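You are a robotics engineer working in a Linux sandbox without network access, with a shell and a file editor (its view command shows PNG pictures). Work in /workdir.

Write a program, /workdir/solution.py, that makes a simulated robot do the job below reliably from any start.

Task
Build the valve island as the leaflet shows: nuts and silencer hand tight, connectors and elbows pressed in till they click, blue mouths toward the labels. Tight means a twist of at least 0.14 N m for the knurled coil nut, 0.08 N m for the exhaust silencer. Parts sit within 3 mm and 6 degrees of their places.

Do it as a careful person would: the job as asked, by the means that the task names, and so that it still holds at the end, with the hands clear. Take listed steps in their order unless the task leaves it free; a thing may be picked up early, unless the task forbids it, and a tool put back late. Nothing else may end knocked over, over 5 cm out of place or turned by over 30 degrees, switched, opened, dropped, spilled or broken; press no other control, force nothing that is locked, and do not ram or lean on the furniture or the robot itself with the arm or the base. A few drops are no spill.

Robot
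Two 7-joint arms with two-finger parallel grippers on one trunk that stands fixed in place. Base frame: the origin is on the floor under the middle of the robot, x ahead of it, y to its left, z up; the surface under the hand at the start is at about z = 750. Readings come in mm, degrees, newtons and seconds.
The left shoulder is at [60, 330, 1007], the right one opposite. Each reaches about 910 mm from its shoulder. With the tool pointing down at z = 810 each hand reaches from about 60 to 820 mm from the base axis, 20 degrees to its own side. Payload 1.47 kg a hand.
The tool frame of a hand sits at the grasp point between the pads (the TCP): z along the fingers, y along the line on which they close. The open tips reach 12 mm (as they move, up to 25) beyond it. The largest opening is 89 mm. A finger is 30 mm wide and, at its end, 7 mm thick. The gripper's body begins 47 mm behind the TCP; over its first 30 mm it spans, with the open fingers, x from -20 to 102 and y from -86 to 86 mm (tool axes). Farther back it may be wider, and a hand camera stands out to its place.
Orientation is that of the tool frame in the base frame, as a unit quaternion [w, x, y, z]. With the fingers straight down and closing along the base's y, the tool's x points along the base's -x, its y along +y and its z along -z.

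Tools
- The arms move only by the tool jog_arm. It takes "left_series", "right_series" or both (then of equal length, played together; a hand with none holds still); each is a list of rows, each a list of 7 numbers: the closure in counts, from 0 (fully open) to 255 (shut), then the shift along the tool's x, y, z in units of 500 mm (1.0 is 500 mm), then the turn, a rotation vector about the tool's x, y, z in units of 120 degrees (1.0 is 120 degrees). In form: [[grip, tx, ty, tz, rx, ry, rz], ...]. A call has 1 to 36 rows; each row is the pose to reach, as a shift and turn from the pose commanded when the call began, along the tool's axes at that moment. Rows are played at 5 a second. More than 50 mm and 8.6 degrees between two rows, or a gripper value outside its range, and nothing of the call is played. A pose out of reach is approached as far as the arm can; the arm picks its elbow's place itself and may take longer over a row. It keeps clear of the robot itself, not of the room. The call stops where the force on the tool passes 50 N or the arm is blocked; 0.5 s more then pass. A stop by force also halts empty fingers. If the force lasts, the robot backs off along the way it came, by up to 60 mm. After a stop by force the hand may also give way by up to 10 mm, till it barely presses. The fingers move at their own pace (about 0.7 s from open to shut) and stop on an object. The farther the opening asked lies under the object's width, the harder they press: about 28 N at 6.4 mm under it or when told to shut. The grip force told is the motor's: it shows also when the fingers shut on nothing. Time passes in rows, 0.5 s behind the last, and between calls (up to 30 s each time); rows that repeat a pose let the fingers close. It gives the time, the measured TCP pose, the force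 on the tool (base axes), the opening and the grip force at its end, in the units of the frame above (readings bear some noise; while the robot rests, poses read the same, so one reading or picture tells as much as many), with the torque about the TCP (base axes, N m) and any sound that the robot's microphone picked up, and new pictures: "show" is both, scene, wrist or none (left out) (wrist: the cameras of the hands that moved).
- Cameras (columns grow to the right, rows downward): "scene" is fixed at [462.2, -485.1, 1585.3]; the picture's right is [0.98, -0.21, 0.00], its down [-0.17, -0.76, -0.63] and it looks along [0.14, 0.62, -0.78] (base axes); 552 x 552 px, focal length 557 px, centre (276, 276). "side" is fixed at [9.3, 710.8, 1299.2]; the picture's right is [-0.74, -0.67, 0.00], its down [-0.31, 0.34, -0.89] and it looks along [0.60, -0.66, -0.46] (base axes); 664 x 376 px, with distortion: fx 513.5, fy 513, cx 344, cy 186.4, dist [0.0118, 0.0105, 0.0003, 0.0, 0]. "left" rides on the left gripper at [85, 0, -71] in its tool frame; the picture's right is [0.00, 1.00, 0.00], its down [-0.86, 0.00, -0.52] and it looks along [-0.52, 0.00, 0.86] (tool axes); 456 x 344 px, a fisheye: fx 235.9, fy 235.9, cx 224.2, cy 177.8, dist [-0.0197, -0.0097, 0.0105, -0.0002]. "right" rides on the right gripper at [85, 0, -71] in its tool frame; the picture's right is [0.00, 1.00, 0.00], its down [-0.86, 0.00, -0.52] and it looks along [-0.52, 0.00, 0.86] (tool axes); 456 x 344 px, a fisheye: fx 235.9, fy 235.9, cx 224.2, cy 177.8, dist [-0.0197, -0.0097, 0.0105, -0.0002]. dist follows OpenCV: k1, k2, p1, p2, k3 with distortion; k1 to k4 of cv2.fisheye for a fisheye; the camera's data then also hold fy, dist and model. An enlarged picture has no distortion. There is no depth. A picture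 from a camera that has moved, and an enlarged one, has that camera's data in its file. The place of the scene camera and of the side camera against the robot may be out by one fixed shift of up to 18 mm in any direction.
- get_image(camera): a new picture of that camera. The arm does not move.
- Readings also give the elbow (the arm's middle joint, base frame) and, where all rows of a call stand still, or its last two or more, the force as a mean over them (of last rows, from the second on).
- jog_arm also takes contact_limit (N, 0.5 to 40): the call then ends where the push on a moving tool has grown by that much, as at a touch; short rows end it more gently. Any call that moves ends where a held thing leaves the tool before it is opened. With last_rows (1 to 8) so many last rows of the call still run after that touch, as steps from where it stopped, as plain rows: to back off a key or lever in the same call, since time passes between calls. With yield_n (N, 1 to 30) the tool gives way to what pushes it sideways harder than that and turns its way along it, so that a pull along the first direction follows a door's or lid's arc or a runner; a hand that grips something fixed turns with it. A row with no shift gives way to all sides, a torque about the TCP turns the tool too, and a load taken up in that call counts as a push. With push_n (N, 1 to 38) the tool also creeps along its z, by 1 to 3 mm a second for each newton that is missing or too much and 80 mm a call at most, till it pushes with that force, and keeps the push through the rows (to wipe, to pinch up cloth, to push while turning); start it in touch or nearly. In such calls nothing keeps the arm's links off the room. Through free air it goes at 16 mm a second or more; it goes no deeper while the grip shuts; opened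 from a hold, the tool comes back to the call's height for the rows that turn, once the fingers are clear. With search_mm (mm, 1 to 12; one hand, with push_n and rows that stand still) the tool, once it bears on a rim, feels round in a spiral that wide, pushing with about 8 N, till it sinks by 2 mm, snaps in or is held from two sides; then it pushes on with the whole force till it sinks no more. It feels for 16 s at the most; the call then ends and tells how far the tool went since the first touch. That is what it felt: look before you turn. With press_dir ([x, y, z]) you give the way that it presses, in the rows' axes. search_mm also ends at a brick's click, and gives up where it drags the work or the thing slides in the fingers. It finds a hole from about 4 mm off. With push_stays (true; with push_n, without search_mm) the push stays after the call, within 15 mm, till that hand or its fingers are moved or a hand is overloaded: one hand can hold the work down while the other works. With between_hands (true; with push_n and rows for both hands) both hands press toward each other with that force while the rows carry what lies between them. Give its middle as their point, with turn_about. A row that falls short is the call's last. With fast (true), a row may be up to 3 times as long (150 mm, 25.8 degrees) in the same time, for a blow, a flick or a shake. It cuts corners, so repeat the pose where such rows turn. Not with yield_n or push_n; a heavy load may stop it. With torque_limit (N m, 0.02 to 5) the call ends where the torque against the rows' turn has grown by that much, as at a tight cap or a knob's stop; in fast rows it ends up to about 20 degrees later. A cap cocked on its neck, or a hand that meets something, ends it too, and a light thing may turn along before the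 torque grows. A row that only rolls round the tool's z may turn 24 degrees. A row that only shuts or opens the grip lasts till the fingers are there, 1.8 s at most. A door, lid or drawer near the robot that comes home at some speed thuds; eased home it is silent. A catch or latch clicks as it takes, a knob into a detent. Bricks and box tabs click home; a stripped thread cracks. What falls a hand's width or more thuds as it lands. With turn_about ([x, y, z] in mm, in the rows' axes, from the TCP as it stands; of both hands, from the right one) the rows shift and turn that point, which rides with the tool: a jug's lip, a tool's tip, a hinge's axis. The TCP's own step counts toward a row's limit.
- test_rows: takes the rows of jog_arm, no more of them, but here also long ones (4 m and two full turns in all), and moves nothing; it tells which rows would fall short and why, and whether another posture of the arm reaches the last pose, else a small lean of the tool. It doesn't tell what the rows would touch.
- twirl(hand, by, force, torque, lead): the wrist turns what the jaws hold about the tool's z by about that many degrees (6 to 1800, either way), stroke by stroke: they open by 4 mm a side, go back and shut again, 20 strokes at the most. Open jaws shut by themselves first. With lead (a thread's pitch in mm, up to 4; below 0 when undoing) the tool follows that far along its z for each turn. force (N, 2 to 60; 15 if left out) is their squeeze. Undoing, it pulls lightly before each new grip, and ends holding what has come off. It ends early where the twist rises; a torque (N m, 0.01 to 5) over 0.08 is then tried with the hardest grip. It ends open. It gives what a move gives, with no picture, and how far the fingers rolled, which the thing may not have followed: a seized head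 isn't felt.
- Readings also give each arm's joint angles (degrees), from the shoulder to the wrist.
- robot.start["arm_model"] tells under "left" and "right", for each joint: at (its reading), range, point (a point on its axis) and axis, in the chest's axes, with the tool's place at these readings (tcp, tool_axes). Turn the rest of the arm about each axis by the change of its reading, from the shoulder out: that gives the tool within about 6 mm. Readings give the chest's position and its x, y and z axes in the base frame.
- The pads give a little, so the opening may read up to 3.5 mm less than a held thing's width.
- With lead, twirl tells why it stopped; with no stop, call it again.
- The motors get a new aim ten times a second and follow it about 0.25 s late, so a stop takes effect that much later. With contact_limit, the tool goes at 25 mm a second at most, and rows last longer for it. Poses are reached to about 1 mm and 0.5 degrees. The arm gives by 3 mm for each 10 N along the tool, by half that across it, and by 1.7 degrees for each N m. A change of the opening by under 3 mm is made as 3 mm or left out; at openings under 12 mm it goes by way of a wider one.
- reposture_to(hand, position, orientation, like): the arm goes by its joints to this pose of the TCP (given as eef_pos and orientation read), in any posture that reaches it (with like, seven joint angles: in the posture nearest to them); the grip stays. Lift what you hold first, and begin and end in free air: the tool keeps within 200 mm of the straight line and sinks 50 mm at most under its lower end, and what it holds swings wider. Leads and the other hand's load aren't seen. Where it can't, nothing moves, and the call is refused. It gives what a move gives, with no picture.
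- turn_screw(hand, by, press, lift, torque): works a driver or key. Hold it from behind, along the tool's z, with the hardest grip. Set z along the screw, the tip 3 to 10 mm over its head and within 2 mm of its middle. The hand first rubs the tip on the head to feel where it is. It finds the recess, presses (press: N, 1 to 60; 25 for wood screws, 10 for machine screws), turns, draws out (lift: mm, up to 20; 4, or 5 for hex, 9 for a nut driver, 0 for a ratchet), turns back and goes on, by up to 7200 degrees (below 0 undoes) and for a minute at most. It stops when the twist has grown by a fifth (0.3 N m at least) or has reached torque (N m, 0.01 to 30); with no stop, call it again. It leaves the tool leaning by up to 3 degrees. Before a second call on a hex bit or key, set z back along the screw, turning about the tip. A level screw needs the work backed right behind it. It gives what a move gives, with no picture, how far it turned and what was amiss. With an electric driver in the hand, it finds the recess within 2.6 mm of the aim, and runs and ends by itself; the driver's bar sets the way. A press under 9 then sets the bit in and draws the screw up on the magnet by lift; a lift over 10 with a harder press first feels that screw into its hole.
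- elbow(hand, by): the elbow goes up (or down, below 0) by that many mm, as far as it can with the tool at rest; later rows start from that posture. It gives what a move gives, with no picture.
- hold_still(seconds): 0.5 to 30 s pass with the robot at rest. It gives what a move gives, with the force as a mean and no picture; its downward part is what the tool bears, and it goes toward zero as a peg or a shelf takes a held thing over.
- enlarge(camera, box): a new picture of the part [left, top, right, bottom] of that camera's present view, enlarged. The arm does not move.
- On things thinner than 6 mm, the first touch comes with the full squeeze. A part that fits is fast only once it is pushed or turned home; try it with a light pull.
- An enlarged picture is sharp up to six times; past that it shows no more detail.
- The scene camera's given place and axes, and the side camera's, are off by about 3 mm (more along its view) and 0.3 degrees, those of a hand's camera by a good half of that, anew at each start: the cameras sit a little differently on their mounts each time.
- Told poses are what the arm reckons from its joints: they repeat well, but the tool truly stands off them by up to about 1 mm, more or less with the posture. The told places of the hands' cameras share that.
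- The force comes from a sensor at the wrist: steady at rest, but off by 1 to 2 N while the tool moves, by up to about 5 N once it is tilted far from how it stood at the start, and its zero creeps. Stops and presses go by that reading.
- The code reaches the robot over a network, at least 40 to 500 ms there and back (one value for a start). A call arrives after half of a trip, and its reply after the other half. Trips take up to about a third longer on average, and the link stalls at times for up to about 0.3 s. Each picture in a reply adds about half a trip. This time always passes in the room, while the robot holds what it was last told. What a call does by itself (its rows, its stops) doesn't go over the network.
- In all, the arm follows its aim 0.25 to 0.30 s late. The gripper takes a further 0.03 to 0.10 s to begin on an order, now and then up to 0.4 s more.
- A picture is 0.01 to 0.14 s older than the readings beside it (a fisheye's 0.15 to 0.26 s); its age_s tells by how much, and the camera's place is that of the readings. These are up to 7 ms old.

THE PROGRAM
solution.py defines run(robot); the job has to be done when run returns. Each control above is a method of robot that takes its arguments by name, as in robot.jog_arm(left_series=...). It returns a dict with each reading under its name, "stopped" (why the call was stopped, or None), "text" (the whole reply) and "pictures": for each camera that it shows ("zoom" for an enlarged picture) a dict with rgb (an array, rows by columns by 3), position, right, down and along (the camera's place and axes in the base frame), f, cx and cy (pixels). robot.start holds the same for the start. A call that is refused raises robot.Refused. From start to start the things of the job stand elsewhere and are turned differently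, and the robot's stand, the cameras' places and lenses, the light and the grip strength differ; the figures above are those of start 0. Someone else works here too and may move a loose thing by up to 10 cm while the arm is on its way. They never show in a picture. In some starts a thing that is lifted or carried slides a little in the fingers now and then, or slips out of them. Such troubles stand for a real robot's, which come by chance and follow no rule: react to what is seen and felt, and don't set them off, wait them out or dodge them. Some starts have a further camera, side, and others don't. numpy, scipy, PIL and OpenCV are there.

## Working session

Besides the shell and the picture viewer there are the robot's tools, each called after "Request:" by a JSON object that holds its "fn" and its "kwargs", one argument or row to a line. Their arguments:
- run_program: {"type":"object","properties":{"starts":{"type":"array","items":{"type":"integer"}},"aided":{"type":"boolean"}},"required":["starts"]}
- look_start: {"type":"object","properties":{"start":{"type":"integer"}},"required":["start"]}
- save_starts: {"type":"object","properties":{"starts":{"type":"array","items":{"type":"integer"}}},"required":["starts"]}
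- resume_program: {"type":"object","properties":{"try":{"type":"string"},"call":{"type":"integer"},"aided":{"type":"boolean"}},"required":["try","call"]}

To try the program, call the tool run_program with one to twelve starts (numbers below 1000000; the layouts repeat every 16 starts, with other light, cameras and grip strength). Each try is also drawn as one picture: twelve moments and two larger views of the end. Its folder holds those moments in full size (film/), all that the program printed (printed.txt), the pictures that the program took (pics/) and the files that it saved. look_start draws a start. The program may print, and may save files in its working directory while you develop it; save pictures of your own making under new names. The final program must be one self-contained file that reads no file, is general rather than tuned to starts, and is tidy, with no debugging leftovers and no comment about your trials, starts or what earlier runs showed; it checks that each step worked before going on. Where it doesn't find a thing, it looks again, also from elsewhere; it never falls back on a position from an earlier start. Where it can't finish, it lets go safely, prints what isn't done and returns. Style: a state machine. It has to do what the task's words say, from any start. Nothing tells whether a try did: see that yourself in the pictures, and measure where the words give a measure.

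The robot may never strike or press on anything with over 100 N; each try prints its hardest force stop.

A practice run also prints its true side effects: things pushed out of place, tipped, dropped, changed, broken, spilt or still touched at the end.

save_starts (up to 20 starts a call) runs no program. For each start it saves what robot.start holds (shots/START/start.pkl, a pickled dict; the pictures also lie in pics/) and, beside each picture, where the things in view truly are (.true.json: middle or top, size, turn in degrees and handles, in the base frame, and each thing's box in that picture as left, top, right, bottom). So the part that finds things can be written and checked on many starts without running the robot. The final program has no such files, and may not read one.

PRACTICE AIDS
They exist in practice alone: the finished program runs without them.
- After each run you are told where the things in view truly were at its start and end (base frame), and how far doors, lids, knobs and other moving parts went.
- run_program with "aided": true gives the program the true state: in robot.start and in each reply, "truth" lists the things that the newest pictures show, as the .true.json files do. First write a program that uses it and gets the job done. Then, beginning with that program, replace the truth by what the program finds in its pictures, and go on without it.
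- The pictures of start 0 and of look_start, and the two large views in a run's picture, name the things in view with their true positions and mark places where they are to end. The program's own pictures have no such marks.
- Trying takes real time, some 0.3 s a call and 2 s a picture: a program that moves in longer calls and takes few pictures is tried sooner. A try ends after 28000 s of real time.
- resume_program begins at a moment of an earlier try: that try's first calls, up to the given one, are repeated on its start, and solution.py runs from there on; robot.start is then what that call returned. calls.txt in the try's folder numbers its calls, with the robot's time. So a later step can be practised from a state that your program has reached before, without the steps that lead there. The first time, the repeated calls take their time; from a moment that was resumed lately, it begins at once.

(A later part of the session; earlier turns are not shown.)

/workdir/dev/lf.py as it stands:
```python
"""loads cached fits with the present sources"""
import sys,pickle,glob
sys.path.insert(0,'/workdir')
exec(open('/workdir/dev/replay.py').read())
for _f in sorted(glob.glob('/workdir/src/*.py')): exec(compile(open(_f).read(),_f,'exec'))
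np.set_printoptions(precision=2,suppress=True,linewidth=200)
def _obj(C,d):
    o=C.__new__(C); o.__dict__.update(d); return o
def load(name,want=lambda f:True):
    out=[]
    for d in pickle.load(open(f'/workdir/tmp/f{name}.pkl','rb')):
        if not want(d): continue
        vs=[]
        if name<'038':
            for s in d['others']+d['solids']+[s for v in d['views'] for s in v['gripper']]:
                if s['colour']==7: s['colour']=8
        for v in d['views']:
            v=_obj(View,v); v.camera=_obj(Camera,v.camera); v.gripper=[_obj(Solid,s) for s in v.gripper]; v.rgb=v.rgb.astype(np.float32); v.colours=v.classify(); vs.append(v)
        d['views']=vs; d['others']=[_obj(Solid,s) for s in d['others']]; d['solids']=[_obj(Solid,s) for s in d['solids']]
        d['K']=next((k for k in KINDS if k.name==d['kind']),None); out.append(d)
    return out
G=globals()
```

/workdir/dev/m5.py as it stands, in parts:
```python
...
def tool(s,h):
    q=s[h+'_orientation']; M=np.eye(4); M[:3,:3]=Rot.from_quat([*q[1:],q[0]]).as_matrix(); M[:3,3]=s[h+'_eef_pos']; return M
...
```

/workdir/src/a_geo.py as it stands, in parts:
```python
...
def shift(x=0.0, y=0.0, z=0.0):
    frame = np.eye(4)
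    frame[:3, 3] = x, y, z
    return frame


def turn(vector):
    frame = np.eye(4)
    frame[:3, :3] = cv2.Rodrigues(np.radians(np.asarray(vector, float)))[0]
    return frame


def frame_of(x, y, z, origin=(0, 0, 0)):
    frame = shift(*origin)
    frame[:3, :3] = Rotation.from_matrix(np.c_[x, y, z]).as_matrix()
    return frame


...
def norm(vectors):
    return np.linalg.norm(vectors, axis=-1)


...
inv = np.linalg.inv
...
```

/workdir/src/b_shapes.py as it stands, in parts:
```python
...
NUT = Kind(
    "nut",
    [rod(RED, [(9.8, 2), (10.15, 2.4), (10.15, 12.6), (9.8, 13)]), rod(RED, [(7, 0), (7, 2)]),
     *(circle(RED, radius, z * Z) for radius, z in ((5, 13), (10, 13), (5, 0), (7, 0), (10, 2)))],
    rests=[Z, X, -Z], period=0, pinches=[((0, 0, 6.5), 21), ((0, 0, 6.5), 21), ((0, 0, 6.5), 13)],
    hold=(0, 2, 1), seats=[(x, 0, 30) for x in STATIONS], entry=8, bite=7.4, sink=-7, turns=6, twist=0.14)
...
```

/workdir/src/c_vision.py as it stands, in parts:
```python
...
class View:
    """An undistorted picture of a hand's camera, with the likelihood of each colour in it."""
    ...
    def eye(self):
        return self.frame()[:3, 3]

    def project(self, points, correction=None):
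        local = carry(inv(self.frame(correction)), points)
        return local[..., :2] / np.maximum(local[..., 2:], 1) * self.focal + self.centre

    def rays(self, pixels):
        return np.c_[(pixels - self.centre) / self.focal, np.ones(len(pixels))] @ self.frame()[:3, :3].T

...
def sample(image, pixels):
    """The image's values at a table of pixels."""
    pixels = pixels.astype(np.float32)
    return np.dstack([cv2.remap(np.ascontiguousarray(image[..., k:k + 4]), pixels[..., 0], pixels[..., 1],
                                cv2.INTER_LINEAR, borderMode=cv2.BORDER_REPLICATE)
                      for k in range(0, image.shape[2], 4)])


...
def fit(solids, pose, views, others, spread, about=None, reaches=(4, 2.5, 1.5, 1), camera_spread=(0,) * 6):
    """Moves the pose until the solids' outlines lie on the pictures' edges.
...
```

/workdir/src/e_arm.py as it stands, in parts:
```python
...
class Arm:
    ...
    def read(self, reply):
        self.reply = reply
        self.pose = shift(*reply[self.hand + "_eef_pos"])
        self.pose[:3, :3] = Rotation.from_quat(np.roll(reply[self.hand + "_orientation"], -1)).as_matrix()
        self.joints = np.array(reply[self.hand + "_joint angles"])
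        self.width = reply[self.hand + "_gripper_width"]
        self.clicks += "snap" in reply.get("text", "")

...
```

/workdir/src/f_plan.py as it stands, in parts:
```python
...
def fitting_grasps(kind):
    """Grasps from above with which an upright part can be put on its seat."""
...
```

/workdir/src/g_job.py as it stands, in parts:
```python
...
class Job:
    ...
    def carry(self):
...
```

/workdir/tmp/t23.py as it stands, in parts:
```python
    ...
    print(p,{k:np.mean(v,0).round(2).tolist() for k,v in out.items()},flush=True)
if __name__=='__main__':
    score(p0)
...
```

```bash
cd /workdir; ls runs/044_start167 runs/044_start167/film; cat runs/044_start167/printed.txt; ls runs/044_start167/pics | grep png | tr '\n' ' '; sed -n '270,345p' runs/044_start167/calls.txt | tr '\n' ';'
```

```text
runs/044_start167:
calls.txt
film
film.png
pics
printed.txt
solution.py

runs/044_start167/film:
00_0s.png
01_59s.png
02_109s.png
03_223s.png
04_353s.png
05_546s.png
06_787s.png
07_973s.png
08_1197s.png
09_1564s.png
10_1925s.png
11_2370s.png
carry: stopped (left hand): the held thing left the tool; the commanded pose is now the measured one
screw: the thread doesn't get tight
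screw: row 1 steps farther than a row can; nothing moved
grasp: the part isn't held as it should be
grasp: the part isn't held as it should be
screw: the thread doesn't get tight
screw: row 1 steps farther than a row can; nothing moved
screw: the thread doesn't get tight
grasp: the part isn't held as it should be
Not done: nut not in place, silencer not in place, connector not in place, connector not in place, connector not in place, connector not in place, elbow not in place, elbow not in place, elbow not in place, elbow not in place
000_left.png 000_right.png 000_scene.png 000_side.png 005_zoom.png 007_zoom.png 011_zoom.png 013_zoom.png 017_zoom.png 019_zoom.png 025_zoom.png 028_zoom.png 031_zoom.png 034_zoom.png 037_zoom.png 040_zoom.png 044_zoom.png 048_zoom.png 052_zoom.png 057_zoom.png 064_zoom.png 068_zoom.png 072_zoom.png 077_zoom.png 082_zoom.png 086_zoom.png 089_zoom.png 095_zoom.png 1001_zoom.png 1004_zoom.png 1007_zoom.png 1011_zoom.png 1019_zoom.png 1028_zoom.png 1032_zoom.png 1043_zoom.png 1053_zoom.png 1055_zoom.png 1058_zoom.png 1060_zoom.png 1063_zoom.png 1065_zoom.png 1069_zoom.png 106_zoom.png 1071_zoom.png 1074_zoom.png 1076_zoom.png 1079_zoom.png 1081_zoom.png 1085_zoom.png 1089_zoom.png 1092_zoom.png 1096_zoom.png 1099_zoom.png 1102_zoom.png 1106_zoom.png 1114_zoom.png 1123_zoom.png 1127_zoom.png 1137_zoom.png 115_zoom.png 120_zoom.png 1229_zoom.png 1231_zoom.png 1234_zoom.png 1236_zoom.png 1239_zoom.png 1241_zoom.png 1247_zoom.png 1249_zoom.png 1252_zoom.png 1254_zoom.png 1258_zoom.png 1260_zoom.png 1264_zoom.png 1267_zoom.png 1270_zoom.png 1275_zoom.png 1278_zoom.png 1281_zoom.png 1285_zoom.png 1293_zoom.png 129_zoom.png 1301_zoom.png 1305_zoom.png 136_zoom.png 140_zoom.png 151_zoom.png 159_zoom.png 163_zoom.png 173_zoom.png 180_zoom.png 184_zoom.png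 194_zoom.png 247_zoom.png 251_zoom.png 261_zoom.png 312_zoom.png 317_zoom.png 326_zoom.png 378_zoom.png 382_zoom.png 395_zoom.png 397_zoom.png 400_zoom.png 402_zoom.png 405_zoom.png 407_zoom.png 412_zoom.png 414_zoom.png 417_zoom.png 419_zoom.png 422_zoom.png 424_zoom.png 428_zoom.png 431_zoom.png 435_zoom.png 439_zoom.png 442_zoom.png 445_zoom.png 450_zoom.png 454_zoom.png 466_zoom.png 559_zoom.png 561_zoom.png 564_zoom.png 566_zoom.png 569_zoom.png 571_zoom.png 575_zoom.png 577_zoom.png 580_zoom.png 583_zoom.png 586_zoom.png 588_zoom.png 592_zoom.png 595_zoom.png 598_zoom.png 603_zoom.png 606_zoom.png 609_zoom.png 614_zoom.png 622_zoom.png 632_zoom.png 636_zoom.png 647_zoom.png 657_zoom.png 659_zoom.png 662_zoom.png 664_zoom.png 667_zoom.png 669_zoom.png 674_zoom.png 676_zoom.png 679_zoom.png 681_zoom.png 684_zoom.png 686_zoom.png 691_zoom.png 694_zoom.png 697_zoom.png 702_zoom.png 705_zoom.png 708_zoom.png 713_zoom.png 722_zoom.png 730_zoom.png 734_zoom.png 745_zoom.png 747_zoom.png 750_zoom.png 753_zoom.png 756_zoom.png 758_zoom.png 762_zoom.png 764_zoom.png 767_zoom.png 769_zoom.png 772_zoom.png 774_zoom.png 778_zoom.png 781_zoom.png 784_zoom.png 789_zoom.png 795_zoom.png 807_zoom.png 809_zoom.png 812_zoom.png 814_zoom.png 817_zoom.png 819_zoom.png 824_zoom.png 826_zoom.png 829_zoom.png 831_zoom.png 834_zoom.png 836_zoom.png 840_zoom.png 844_zoom.png 847_zoom.png 851_zoom.png 855_zoom.png 867_zoom.png 958_zoom.png 960_zoom.png 963_zoom.png 965_zoom.png 968_zoom.png 970_zoom.png 975_zoom.png 977_zoom.png 980_zoom.png 982_zoom.png 985_zoom.png 987_zoom.png 991_zoom.png 994_zoom.png 997_zoom.png 270 543.5 s hold_still;271 543.8 s enlarge;272 545.5 s jog_arm;273 548.0 s reposture_to;274 549.5 s hold_still;275 549.8 s enlarge;276 552.5 s jog_arm;277 555.3 s jog_arm;278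 556.7 s jog_arm;279 558.5 s jog_arm;280 559.8 s jog_arm;281 561.5 s reposture_to;282 562.7 s jog_arm;283 564.3 s hold_still;284 564.5 s enlarge;285 566.7 s jog_arm;286 567.9 s jog_arm;287 570.1 s jog_arm;288 573.5 s jog_arm;289 574.9 s jog_arm;290 576.2 s jog_arm;291 579.4 s jog_arm;292 580.8 s jog_arm;293 584.0 s jog_arm;294 585.9 s jog_arm;295 587.1 s jog_arm;296 590.5 s jog_arm;297 591.9 s jog_arm;298 595.4 s jog_arm;299 596.8 s jog_arm;300 598.0 s jog_arm;301 601.2 s jog_arm;302 602.9 s jog_arm;303 606.1 s jog_arm;304 607.5 s jog_arm;305 608.7 s jog_arm;306 611.9 s jog_arm;307 613.4 s jog_arm;308 616.8 s jog_arm;309 618.3 s jog_arm;310 619.6 s jog_arm;311 622.8 s jog_arm;312 624.3 s jog_arm;313 627.5 s jog_arm;314 629.3 s jog_arm;315 630.5 s jog_arm;316 633.8 s jog_arm;317 635.2 s jog_arm;318 638.5 s jog_arm;319 639.9 s jog_arm;320 641.2 s jog_arm;321 644.4 s jog_arm;322 645.9 s jog_arm;323 648.8 s jog_arm;324 650.4 s jog_arm;325 651.9 s jog_arm;326 653.1 s jog_arm;327 656.5 s jog_arm;328 658.0 s jog_arm;329 659.3 s jog_arm;330 660.7 s jog_arm;331 662.7 s jog_arm;332 664.3 s hold_still;333 664.5 s enlarge;334 666.4 s jog_arm;335 668.7 s reposture_to;336 670.2 s hold_still;337 670.5 s enlarge;338 672.5 s jog_arm;339 675.5 s jog_arm;340 676.9 s jog_arm;341 678.8 s jog_arm;342 680.2 s jog_arm;343 683.0 s reposture_to;344 684.6 s jog_arm;345 688.0 s jog_arm;
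```

View /workdir/runs/044_start167/film.png

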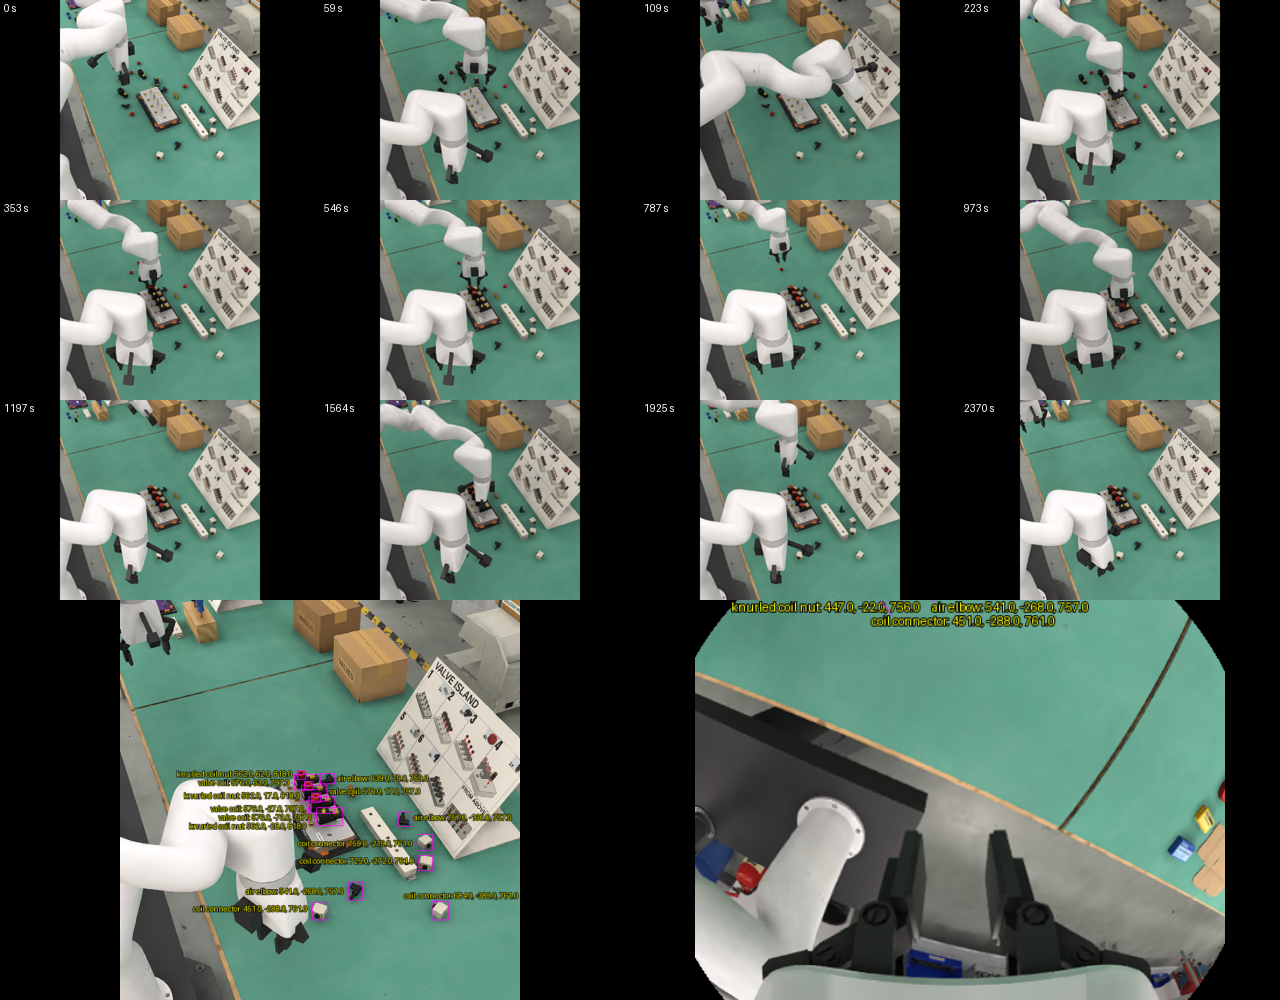

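```bash
cd /workdir; cat > tmp/m1.py <<'E'
import sys,cv2,numpy as np,glob
run=sys.argv[1]; ims=[]
for k in sys.argv[2:]:
    im=cv2.resize(cv2.imread(f'/workdir/runs/{run}/pics/{int(k):03d}_zoom.png'),(440,440)); cv2.putText(im,k,(5,22),0,.8,(0,255,255),2); ims.append(im)
while len(ims)%4: ims.append(ims[0]*0)
cv2.imwrite('/workdir/tmp/o.png',np.vstack([np.hstack(ims[i:i+4]) for i in range(0,len(ims),4)]))
E
python3 tmp/m1.py 044_start167 326 382 454 466 595 614 622 632 636 647 694 713; cat runs/044_start167/pics/466_zoom.json; echo; sed -n '345,346p;395,425p' runs/044_start167/calls.txt | tr '\n' ';'
```

```text
{"position": [546.9, 10.1, 937.9], "right": [0.9844, 0.1763, -0.0031], "down": [0.1525, -0.8422, 0.5173], "along": [0.0886, -0.5097, -0.8559], "f": 448.9, "cx": 227.0, "cy": 147.1, "age_s": 0.213}
345 688.0 s jog_arm;346 690.8 s reposture_to;395 763.3 s reposture_to;396 764.9 s hold_still;397 765.1 s enlarge;398 770.2 s reposture_to;399 771.8 s jog_arm;400 774.9 s reposture_to;401 776.5 s hold_still;402 776.8 s enlarge;403 779.6 s jog_arm;404 781.2 s reposture_to;405 782.8 s hold_still;406 783.1 s enlarge;407 784.9 s jog_arm;408 786.7 s reposture_to;409 787.9 s jog_arm;410 790.8 s jog_arm;411 792.2 s jog_arm;412 794.0 s jog_arm;413 795.5 s jog_arm;414 798.1 s reposture_to;415 800.2 s jog_arm;416 801.8 s hold_still;417 802.0 s enlarge;418 804.3 s jog_arm;419 806.6 s jog_arm;420 812.0 s jog_arm;421 815.4 s jog_arm;422 816.9 s jog_arm;423 818.2 s jog_arm;424 821.5 s jog_arm;425 822.9 s jog_arm;
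```

View /workdir/tmp/o.png

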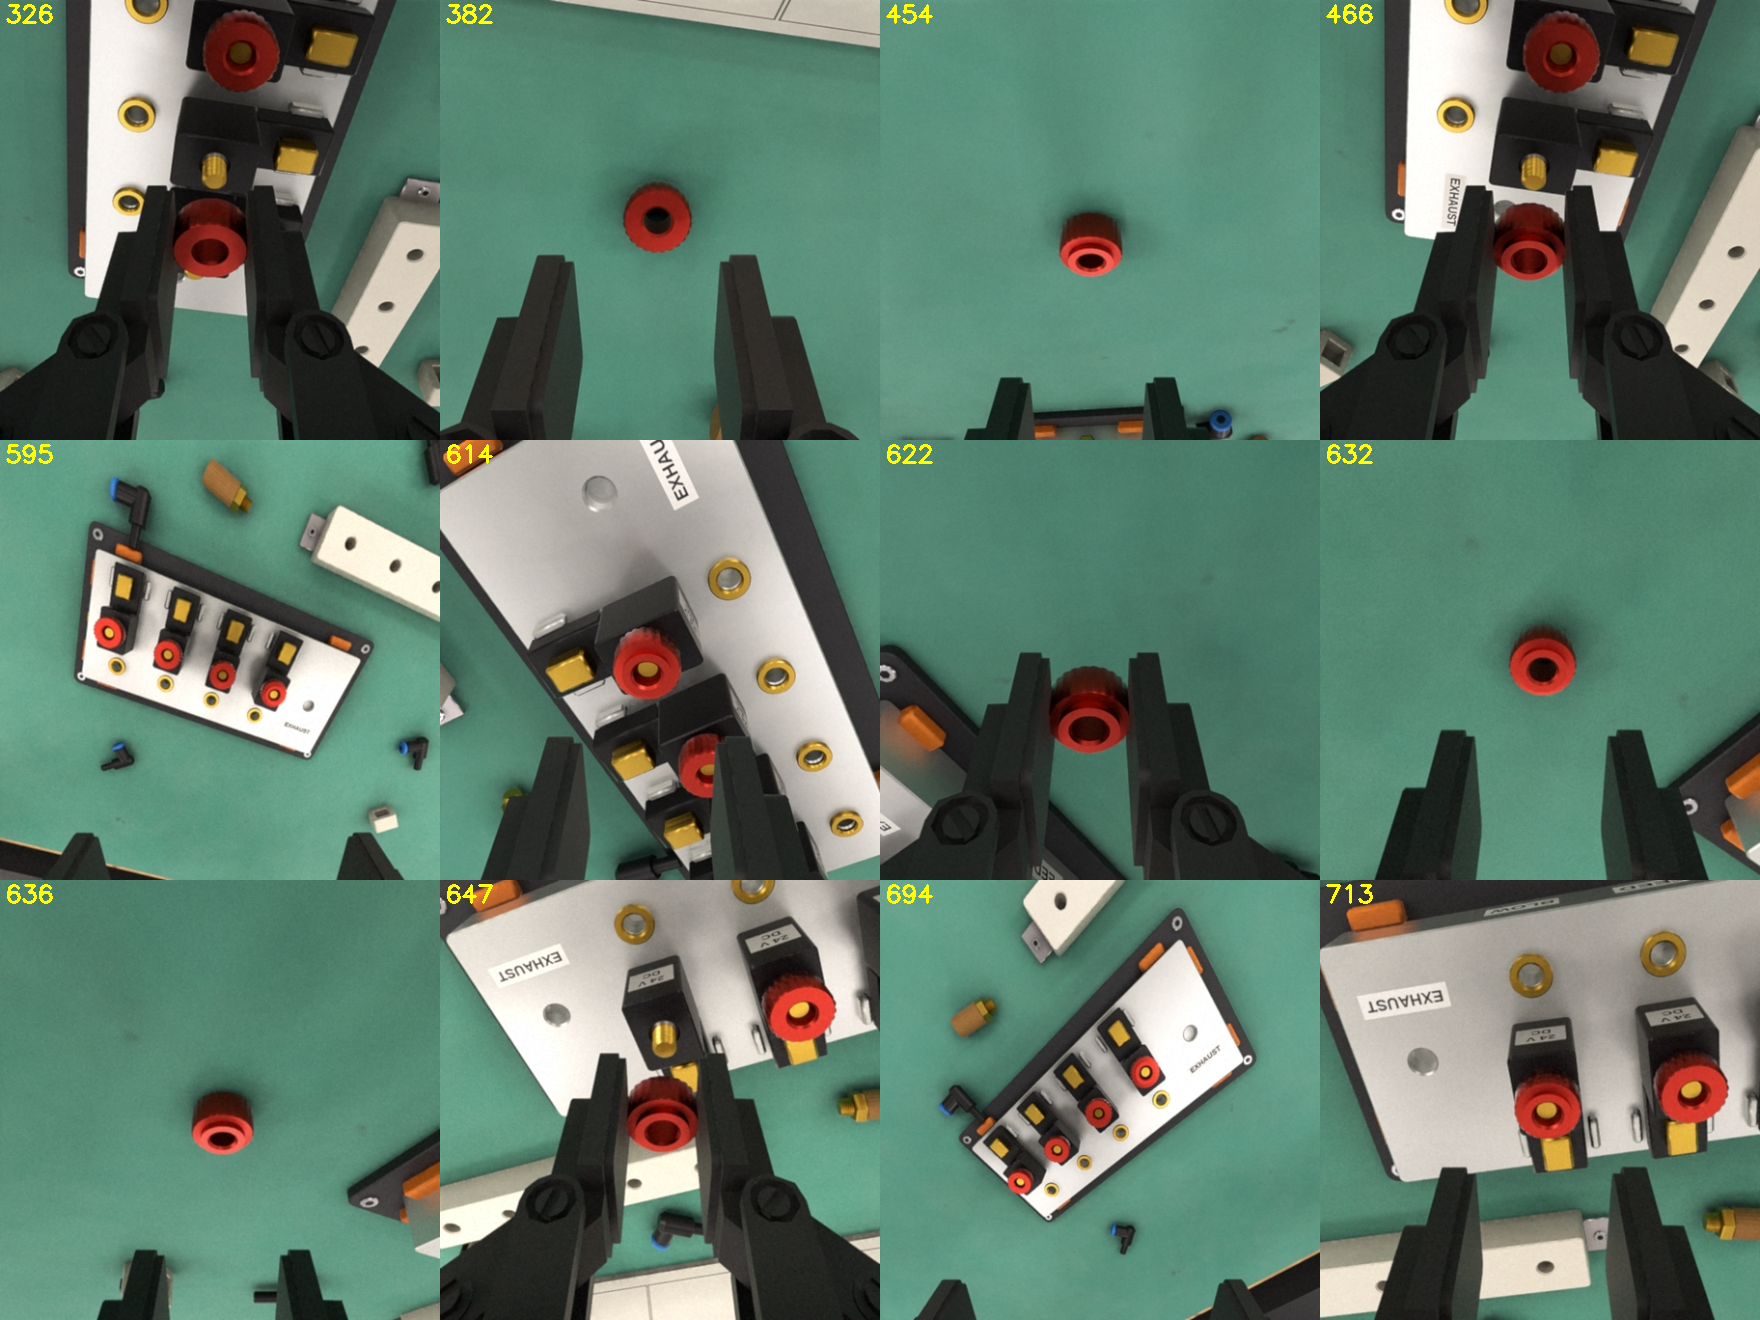

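```bash
cd /workdir; cat > tmp/t47.py <<'E'
"""all close pictures of flat nuts, on the table or in the fingers"""
exec(open('/workdir/dev/lf.py').read())
import json,os
cv2.setNumThreads(1)
class Cam:
    def __init__(s): s.table=np.array([-.46,-.14,4.7],'f4'); s.correction=np.eye(4)
out=[]
for d in sorted(sum((glob.glob(f'/workdir/runs/{r}*') for r in sys.argv[2:]),[])):
    cam=Cam(); MOUNT=frame_of((0,1,0),(-.857,0,-.515),(-.515,0,.857),(85,0,-71))
    for f in sorted(glob.glob(d+'/pics/*_zoom.json'),key=lambda p:int(p.split('/')[-1].split('_')[0])):
        j=json.load(open(f))
        if j['position'][2]>975 and cam.table[2]!=np.float32(4.7): continue
        rgb=cv2.imread(f[:-4]+'png')[...,::-1].copy(); j['rgb']=rgb
        fr=frame_of(j['right'],j['down'],j['along'],j['position']); tool=fr@inv(MOUNT)
        r=rgb.astype(int); red=np.uint8((r[...,0]>2*r[...,1]+10)&(r[...,0]>2*r[...,2]))
        n,lab,st,cen=cv2.connectedComponentsWithStats(red)
        c=[k for k in range(1,n) if st[k,4]>900 and norm(cen[k]-np.array(rgb.shape[1::-1])/2)<70]
        if cam.table[2]==np.float32(4.7): View(j,tool,30,cam)
        if not c or j['position'][2]>975: continue
        k=min(c,key=lambda k:norm(cen[k]-np.array(rgb.shape[1::-1])/2))
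        v=View(j,tool,21,cam); ray=v.rays(cen[k][None])[0]
        hand=tool@inv(fitting_grasps(NUT)[0].tool)
        if norm(v.project(carry(hand,NUT.middle))-cen[k])<22 and tool[2,2]<-.99 and abs(tool[2,3]-863)<6: place,mid='hand',carry(hand,NUT.middle)
        else: place,mid='table',v.eye+ray*(756.5-v.eye[2])/ray[2]; v.gripper=[]
        mid=v.eye+ray*(mid[2]-v.eye[2])/ray[2]
        fits=[fit(NUT.solids,shift(*mid)@turn(a*X)@shift(*-NUT.middle),[v],[],(2,2,0,0,0,0),shift(*mid)) for a in (0,180)]
        if max(s for _,s in fits)<.5: continue
        v.colours=None; v.rgb=np.uint8(v.rgb+.5); v.camera=None; v.gripper=None
        out.append(dict(run=d.split('/')[-1],n=int(f.split('/')[-1].split('_')[0]),place=place,view=v.__dict__,fits=fits))
    print(d,len(out),flush=True)
pickle.dump(out,open(sys.argv[1],'wb'))
E
(python3 tmp/t47.py tmp/nuts1.pkl 044 043 038 > tmp/n1.txt 2>&1 &); python3 tmp/t47.py tmp/nuts2.pkl 039 041 042 037 2>&1 | tail -3; sleep 5; tail -3 tmp/n1.txt
```

```text
/workdir/runs/042_start134 121
/workdir/runs/042_start136 129
/workdir/runs/042_start138 138
/workdir/runs/044_start167 89
/workdir/runs/044_start171 98
/workdir/runs/044_start173 106
```

```bash
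cd /workdir; cat > tmp/t48.py <<'E'
exec(open('/workdir/dev/lf.py').read())
class Cam:
    correction=np.eye(4)
N=pickle.load(open('/workdir/tmp/nuts1.pkl','rb'))+pickle.load(open('/workdir/tmp/nuts2.pkl','rb'))
for d in N:
    v=d['view']=_obj(View,d['view']); v.rgb=v.rgb.astype('f4'); v.camera=Cam
    m=carry(d['fits'][0][0],NUT.middle); d['theta']=np.degrees(np.arccos((v.eye-m)[2]/norm(v.eye-m)))
def sheet(L,label,cols=16,size=120):
    ims=[]
    for d in L:
        v=d['view']; q=v.project(carry(d['fits'][0][0],NUT.middle))
        im=cv2.resize(cv2.getRectSubPix(np.uint8(v.rgb.clip(0,255))[...,::-1].copy(),(100,100),(float(q[0]),float(q[1]))),(size,size))
        a,b=label(d); cv2.putText(im,a,(2,11),0,.4,(0,255,255),1); cv2.putText(im,b,(2,size-4),0,.4,(0,255,255),1); ims.append(im)
    while len(ims)%cols: ims.append(ims[0]*0)
    cv2.imwrite('/workdir/tmp/o.png',np.vstack([np.hstack(ims[i:i+cols]) for i in range(0,len(ims),cols)]))
def valley(view,pose,lo=3.5,hi=9.6):
    top=carry(pose,7.5*Z)+5.5*Z
    toward=(view.eye-top)*(1,1,0)
    ways=np.array([carry(turn(a*Z),toward/norm(toward)) for a in range(-30,31,10)])
    red=sample(view.rgb,view.project(top+ways[:,None]*np.c_[np.arange(lo,hi,.25)]))[...,0].mean(0)
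    brim=np.minimum(np.maximum.accumulate(red),np.maximum.accumulate(red[::-1])[::-1])
    return (1-red/brim).max()
if __name__=='__main__':
    for d in N: d['s']=[valley(d['view'],p) for p,_ in d['fits']]
    N.sort(key=lambda d:-max(d['s']))
    sheet(N[:64],lambda d:(f"{d['run'][9:]}#{d['n']} {d['theta']:.0f}",'%.2f %.2f'%tuple(d['s'])))
    print(len(N),sum(d['place']=='hand' for d in N),np.percentile([d['theta'] for d in N],[0,5,25,50,75,95,100]))
    print([(d['n'],d['place'],round(d['theta']),np.round(d['s'],2).tolist()) for d in N if '167' in d['run']])
E
python3 tmp/t48.py
```

```text
244 96 [11.21 28.63 29.24 29.93 43.16 43.85 50.87]
[(454, 'table', 51, [0.4399999976158142, 0.4399999976158142]), (647, 'hand', 44, [0.41999998688697815, 0.4300000071525574]), (1137, 'hand', 43, [0.41999998688697815, 0.41999998688697815]), (1043, 'hand', 43, [0.4099999964237213, 0.4099999964237213]), (1127, 'table', 50, [0.38999998569488525, 0.38999998569488525]), (636, 'table', 50, [0.36000001430511475, 0.36000001430511475]), (789, 'table', 50, [0.33000001311302185, 0.33000001311302185]), (1032, 'table', 50, [0.3199999928474426, 0.3199999928474426]), (1301, 'table', 50, [0.30000001192092896, 0.30000001192092896]), (730, 'table', 50, [0.30000001192092896, 0.30000001192092896]), (1123, 'table', 29, [0.28999999165534973, 0.2800000011920929]), (855, 'table', 51, [0.23999999463558197, 0.23999999463558197]), (450, 'table', 29, [0.23999999463558197, 0.23999999463558197]), (184, 'table', 30, [0.17000000178813934, 0.20999999344348907]), (1028, 'table', 29, [0.20000000298023224, 0.20000000298023224]), (1305, 'table', 30, [0.10999999940395355, 0.10999999940395355]), (795, 'table', 29, [0.10999999940395355, 0.10999999940395355]), (466, 'hand', 44, [0.10000000149011612, 0.10000000149011612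]), (734, 'table', 30, [0.10000000149011612, 0.10000000149011612]), (867, 'hand', 43, [0.05000000074505806, 0.05999999865889549]), (317, 'table', 30, [0.029999999329447746, 0.05999999865889549]), (632, 'table', 29, [0.05999999865889549, 0.05999999865889549]), (851, 'table', 29, [0.05000000074505806, 0.05000000074505806]), (251, 'table', 29, [0.03999999910593033, 0.05000000074505806]), (382, 'table', 19, [0.0, 0.0]), (194, 'hand', 44, [0.0, 0.0]), (261, 'hand', 43, [0.0, 0.0]), (326, 'hand', 43, [0.0, 0.0])]
```

View /workdir/tmp/o.png

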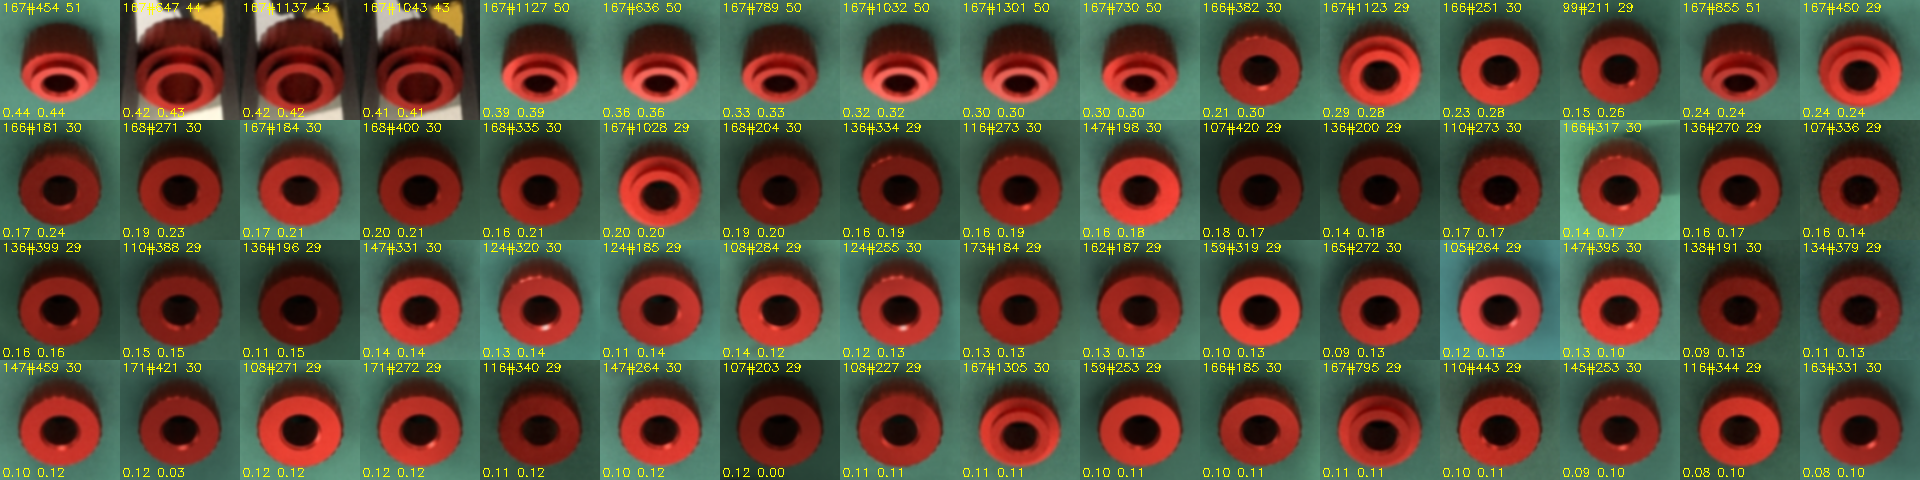

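```bash
cd /workdir; cat > tmp/t49.py <<'E'
exec(open('/workdir/tmp/t48.py').read().split("if __name__")[0])
for d in N: d['up']='167' in d['run'] and d['n']>440
def valley(view,pose,lo=4.5,hi=9.6,span=60,w=2):
    top=carry(pose,7.5*Z)+5.5*Z
    toward=(view.eye-top)*(1,1,0)
    ways=np.array([carry(turn(a*Z),toward/norm(toward)) for a in range(-span,span+1,10)])
    red=sample(view.rgb,view.project(top+ways[:,None]*np.c_[np.arange(lo,hi,.25)]))[...,0]
    red=np.array([red[i:i+w].mean(0) for i in range(len(red)-w+1)])
    brim=np.minimum(np.maximum.accumulate(red,1),np.maximum.accumulate(red[:,::-1],1)[:,::-1])
    return ((brim-red).max(1)/red.max(1))
if __name__=='__main__':
  for lo,hi,span,w,q in [(4.5,9.6,60,1,50),(4.5,9.6,60,1,75),(3.5,9.6,60,1,75),(3.5,9,60,1,75),(3.5,9,60,3,75),(3.5,9,60,3,100),(3.5,9,80,3,75),(3.5,9,80,1,75),(3.5,8.6,80,1,75),(3.5,9,80,5,100)]:
    for d in N: d['s']=[np.percentile(valley(d['view'],p,lo,hi,span,w),q) for p,_ in d['fits']]
    U=np.sort([min(d['s']) for d in N if d['up']]); D=np.sort([max(d['s']) for d in N if not d['up']])
    print((lo,hi,span,w,q),'collar up',U[:7].round(3).tolist().__repr__()[:0],np.round(U[:7]*100).astype(int),'upright',np.round(D[-7:]*100).astype(int))
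  L=sorted([d for d in N if d['up']],key=lambda d:min(d['s']))[:8]+sorted([d for d in N if not d['up']],key=lambda d:-max(d['s']))[:8]
  sheet(L,lambda d:(f"{d['run'][9:]}#{d['n']} {d['theta']:.0f}",'%.2f %.2f'%tuple(d['s'])),8,230)
E
python3 tmp/t49.py
```

```text
(4.5, 9.6, 60, 1, 50) collar up  [ 7  7  9 10 10 11 11] upright [1 1 1 1 1 1 1]
(4.5, 9.6, 60, 1, 75) collar up  [11 15 17 18 19 20 22] upright [3 3 3 3 4 7 7]
(3.5, 9.6, 60, 1, 75) collar up  [11 15 17 18 19 20 22] upright [ 9 10 12 12 12 13 17]
(3.5, 9, 60, 1, 75) collar up  [ 9 15 15 15 16 18 20] upright [ 6  7  7  9  9 10 12]
(3.5, 9, 60, 3, 75) collar up  [ 7  7  9 14 14 15 16] upright [5 5 5 6 8 8 9]
(3.5, 9, 60, 3, 100) collar up  [15 20 20 22 23 23 24] upright [11 11 13 16 19 20 20]
(3.5, 9, 80, 3, 75) collar up  [ 9 13 13 13 14 15 18] upright [ 6  8  9 12 12 13 14]
(3.5, 9, 80, 1, 75) collar up  [ 6 11 11 12 15 15 15] upright [ 7  9 14 14 15 16 17]
(3.5, 8.6, 80, 1, 75) collar up  [ 6  9 10 10 12 14 14] upright [ 7  9 14 14 15 16 17]
(3.5, 9, 80, 5, 100) collar up  [15 17 18 18 19 19 22] upright [11 14 14 17 24 24 26]
```

View /workdir/tmp/o.png

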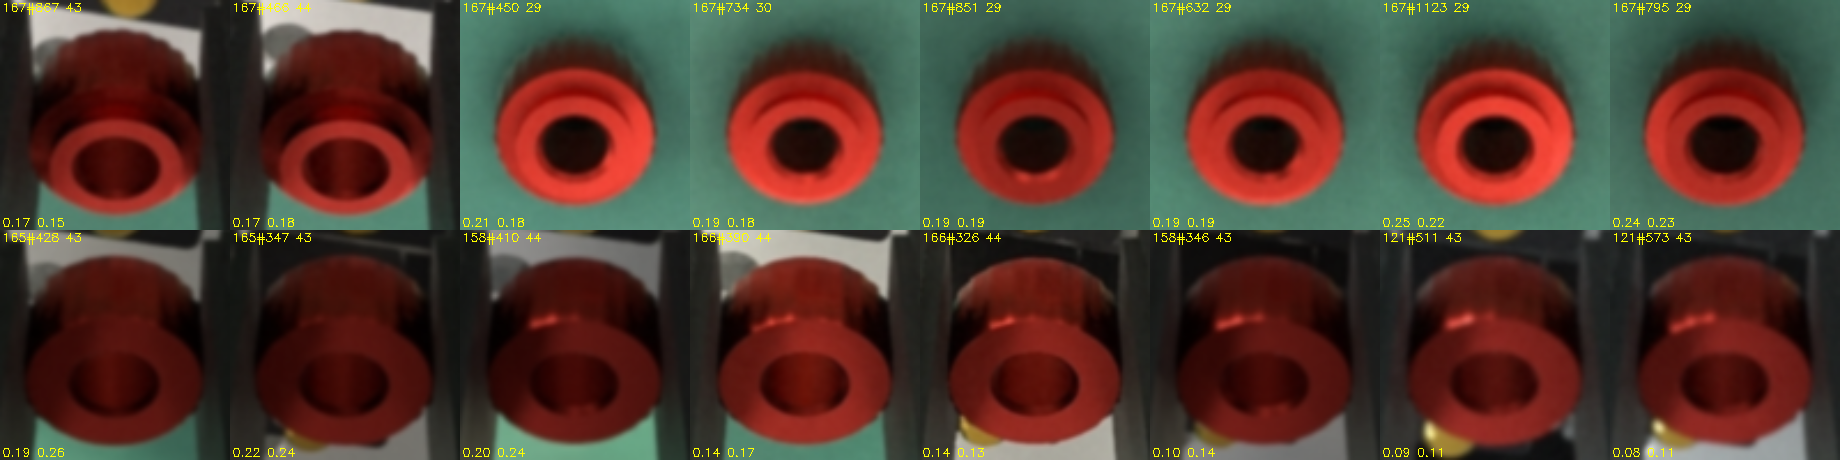

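```bash
cd /workdir; cat > tmp/t50.py <<'E'
exec(open('/workdir/tmp/t49.py').read().split("if __name__ ")[0].split("if __name__==")[0].replace("exec(open('/workdir/tmp/t48.py').read().split(\"","#"))
E
cat > tmp/t50.py <<'E'
exec(open('/workdir/tmp/t48.py').read().split("if __name__")[0])
for d in N: d['up']='167' in d['run'] and d['n']>440
def valley(view,pose,lo,hi,span,ch):
    top=carry(pose,7.5*Z)+5.5*Z
    toward=(view.eye-top)*(1,1,0)
    ways=np.array([carry(turn(a*Z),toward/norm(toward)) for a in range(-span,span+1,10)])
    red=sample(view.rgb,view.project(top+ways[:,None]*np.c_[np.arange(lo,hi,.25)]))[...,ch].sum(-1)
    brim=np.minimum(np.maximum.accumulate(red,1),np.maximum.accumulate(red[:,::-1],1)[:,::-1])
    return np.median((brim-red).max(1)/red.max(1))
rng=np.random.default_rng(0)
for lo,hi,span,ch in [(4.5,9.6,60,[0]),(4.5,9.6,60,[0,1,2]),(4.5,9.6,70,[0,1,2]),(4.75,9.6,70,[0,1,2]),(4.5,9.3,70,[0,1,2]),(4.5,9.3,60,[0,1,2])]:
  for noise in (0,.4):
    for d in N: d['s']=[valley(d['view'],shift(*rng.normal(0,noise,2))@p,lo,hi,span,ch) for p,_ in d['fits']*2]
    U=np.sort([min(d['s']) for d in N if d['up']]); D=np.sort([max(d['s']) for d in N if not d['up']])
    print((lo,hi,span,ch),noise,'collar up',np.round(U[:7]*100,1),'upright',np.round(D[-7:]*100,1))
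H=[(round(carry(inv(d['view'].tool),carry(d['fits'][int(d['up'])][0],NUT.middle))[0],1),d['run'][9:],d['n']) for d in N if d['place']=='hand']
print([(float(a),b,c) for a,b,c in H if b=='167'],np.sort([h[0] for h in H if h[1]!='167'])[[0,1,2,3,-4,-3,-2,-1]])
print(sorted(round(d['theta']) for d in N if not d['up'] and d['place']=='table')[:6],sorted(round(d['theta']) for d in N if not d['up'] and d['place']=='table')[-6:])
E
python3 tmp/t50.py; grep -h "^reach.* nut " runs/039_*/log.txt runs/04[123]_*/log.txt | sed -E 's/.*(up\[[^]]*\]) -> ([a-z]+).*/\1 \2/' | sort | uniq -c;  grep -h "^grasp.* nut " runs/039_*/log.txt runs/04[123]_*/log.txt | sed -E 's/.*(up\[[^]]*\]) -> ([a-z]+).*/\1 \2/' | sort | uniq -c; grep -l "steps farther" runs/*/log.txt runs/*/printed.txt
```

```text
(4.5, 9.6, 60, [0]) 0 collar up [ 6.9  7.1  8.8  9.5  9.7 10.6 11.1] upright [1.  1.  1.1 1.1 1.1 1.3 1.4]
(4.5, 9.6, 60, [0]) 0.4 collar up [ 2.3  5.3  6.   9.5  9.6 10.4 11.2] upright [1.3 1.4 1.4 1.4 1.4 1.5 2.1]
(4.5, 9.6, 60, [0, 1, 2]) 0 collar up [10.8 13.  17.5 19.3 20.3 20.4 23.1] upright [2.7 2.7 2.9 2.9 3.1 3.1 3.3]
(4.5, 9.6, 60, [0, 1, 2]) 0.4 collar up [ 4.5 10.7 16.5 19.5 20.  20.2 20.3] upright [3.  3.1 3.1 3.4 3.4 3.6 3.7]
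(4.5, 9.6, 70, [0, 1, 2]) 0 collar up [12.8 13.8 17.2 17.5 19.8 20.  20.2] upright [2.6 2.7 2.9 2.9 3.  3.1 3.2]
(4.5, 9.6, 70, [0, 1, 2]) 0.4 collar up [11.  12.6 15.3 17.  17.1 17.7 19.3] upright [2.7 2.9 3.1 3.1 3.2 3.6 3.6]
(4.75, 9.6, 70, [0, 1, 2]) 0 collar up [12.8 13.9 17.2 17.5 19.8 20.  20.2] upright [2.6 2.6 2.7 2.9 3.  3.1 3.2]
(4.75, 9.6, 70, [0, 1, 2]) 0.4 collar up [11.9 12.4 14.8 15.4 17.5 17.7 20.3] upright [2.5 2.6 2.8 2.9 3.1 3.9 4.2]
(4.5, 9.3, 70, [0, 1, 2]) 0 collar up [10.5 11.2 17.  17.5 18.5 19.8 20.2] upright [2.6 2.6 2.7 2.9 3.  3.1 3.2]
(4.5, 9.3, 70, [0, 1, 2]) 0.4 collar up [ 8.8 10.8 14.7 15.2 16.8 19.  20.1] upright [2.5 2.5 2.7 2.8 2.9 3.5 3.6]
(4.5, 9.3, 60, [0, 1, 2]) 0 collar up [10.1 10.3 17.5 19.2 19.3 20.3 22.8] upright [2.6 2.7 2.7 2.9 3.  3.1 3.3]
(4.5, 9.3, 60, [0, 1, 2]) 0.4 collar up [ 7.4  9.6 14.3 17.  17.3 18.2 18.6] upright [2.9 3.  3.  3.2 3.2 3.4 4. ]
[(-1.3, '167', 194), (-0.8, '167', 261), (-0.9, '167', 326), (-4.1, '167', 466), (-3.6, '167', 647), (-3.4, '167', 867), (-3.0, '167', 1043), (-3.1, '167', 1137)] [-3.  -3.  -2.8 -2.6  1.9  2.   2.1  2.4]
[11, 19, 19, 19, 19, 19] [30, 30, 30, 30, 39, 39]
      2 up[0. 0. 1.] aside
     71 up[0. 0. 1.] seat
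      5 up[0. 0. 1.] table
      2 up[1. 0. 0.] table
     64 up[0. 0. 1.] seat
      4 up[0. 0. 1.] table
      2 up[1. 0. 0.] table
runs/044_start167/printed.txt
```

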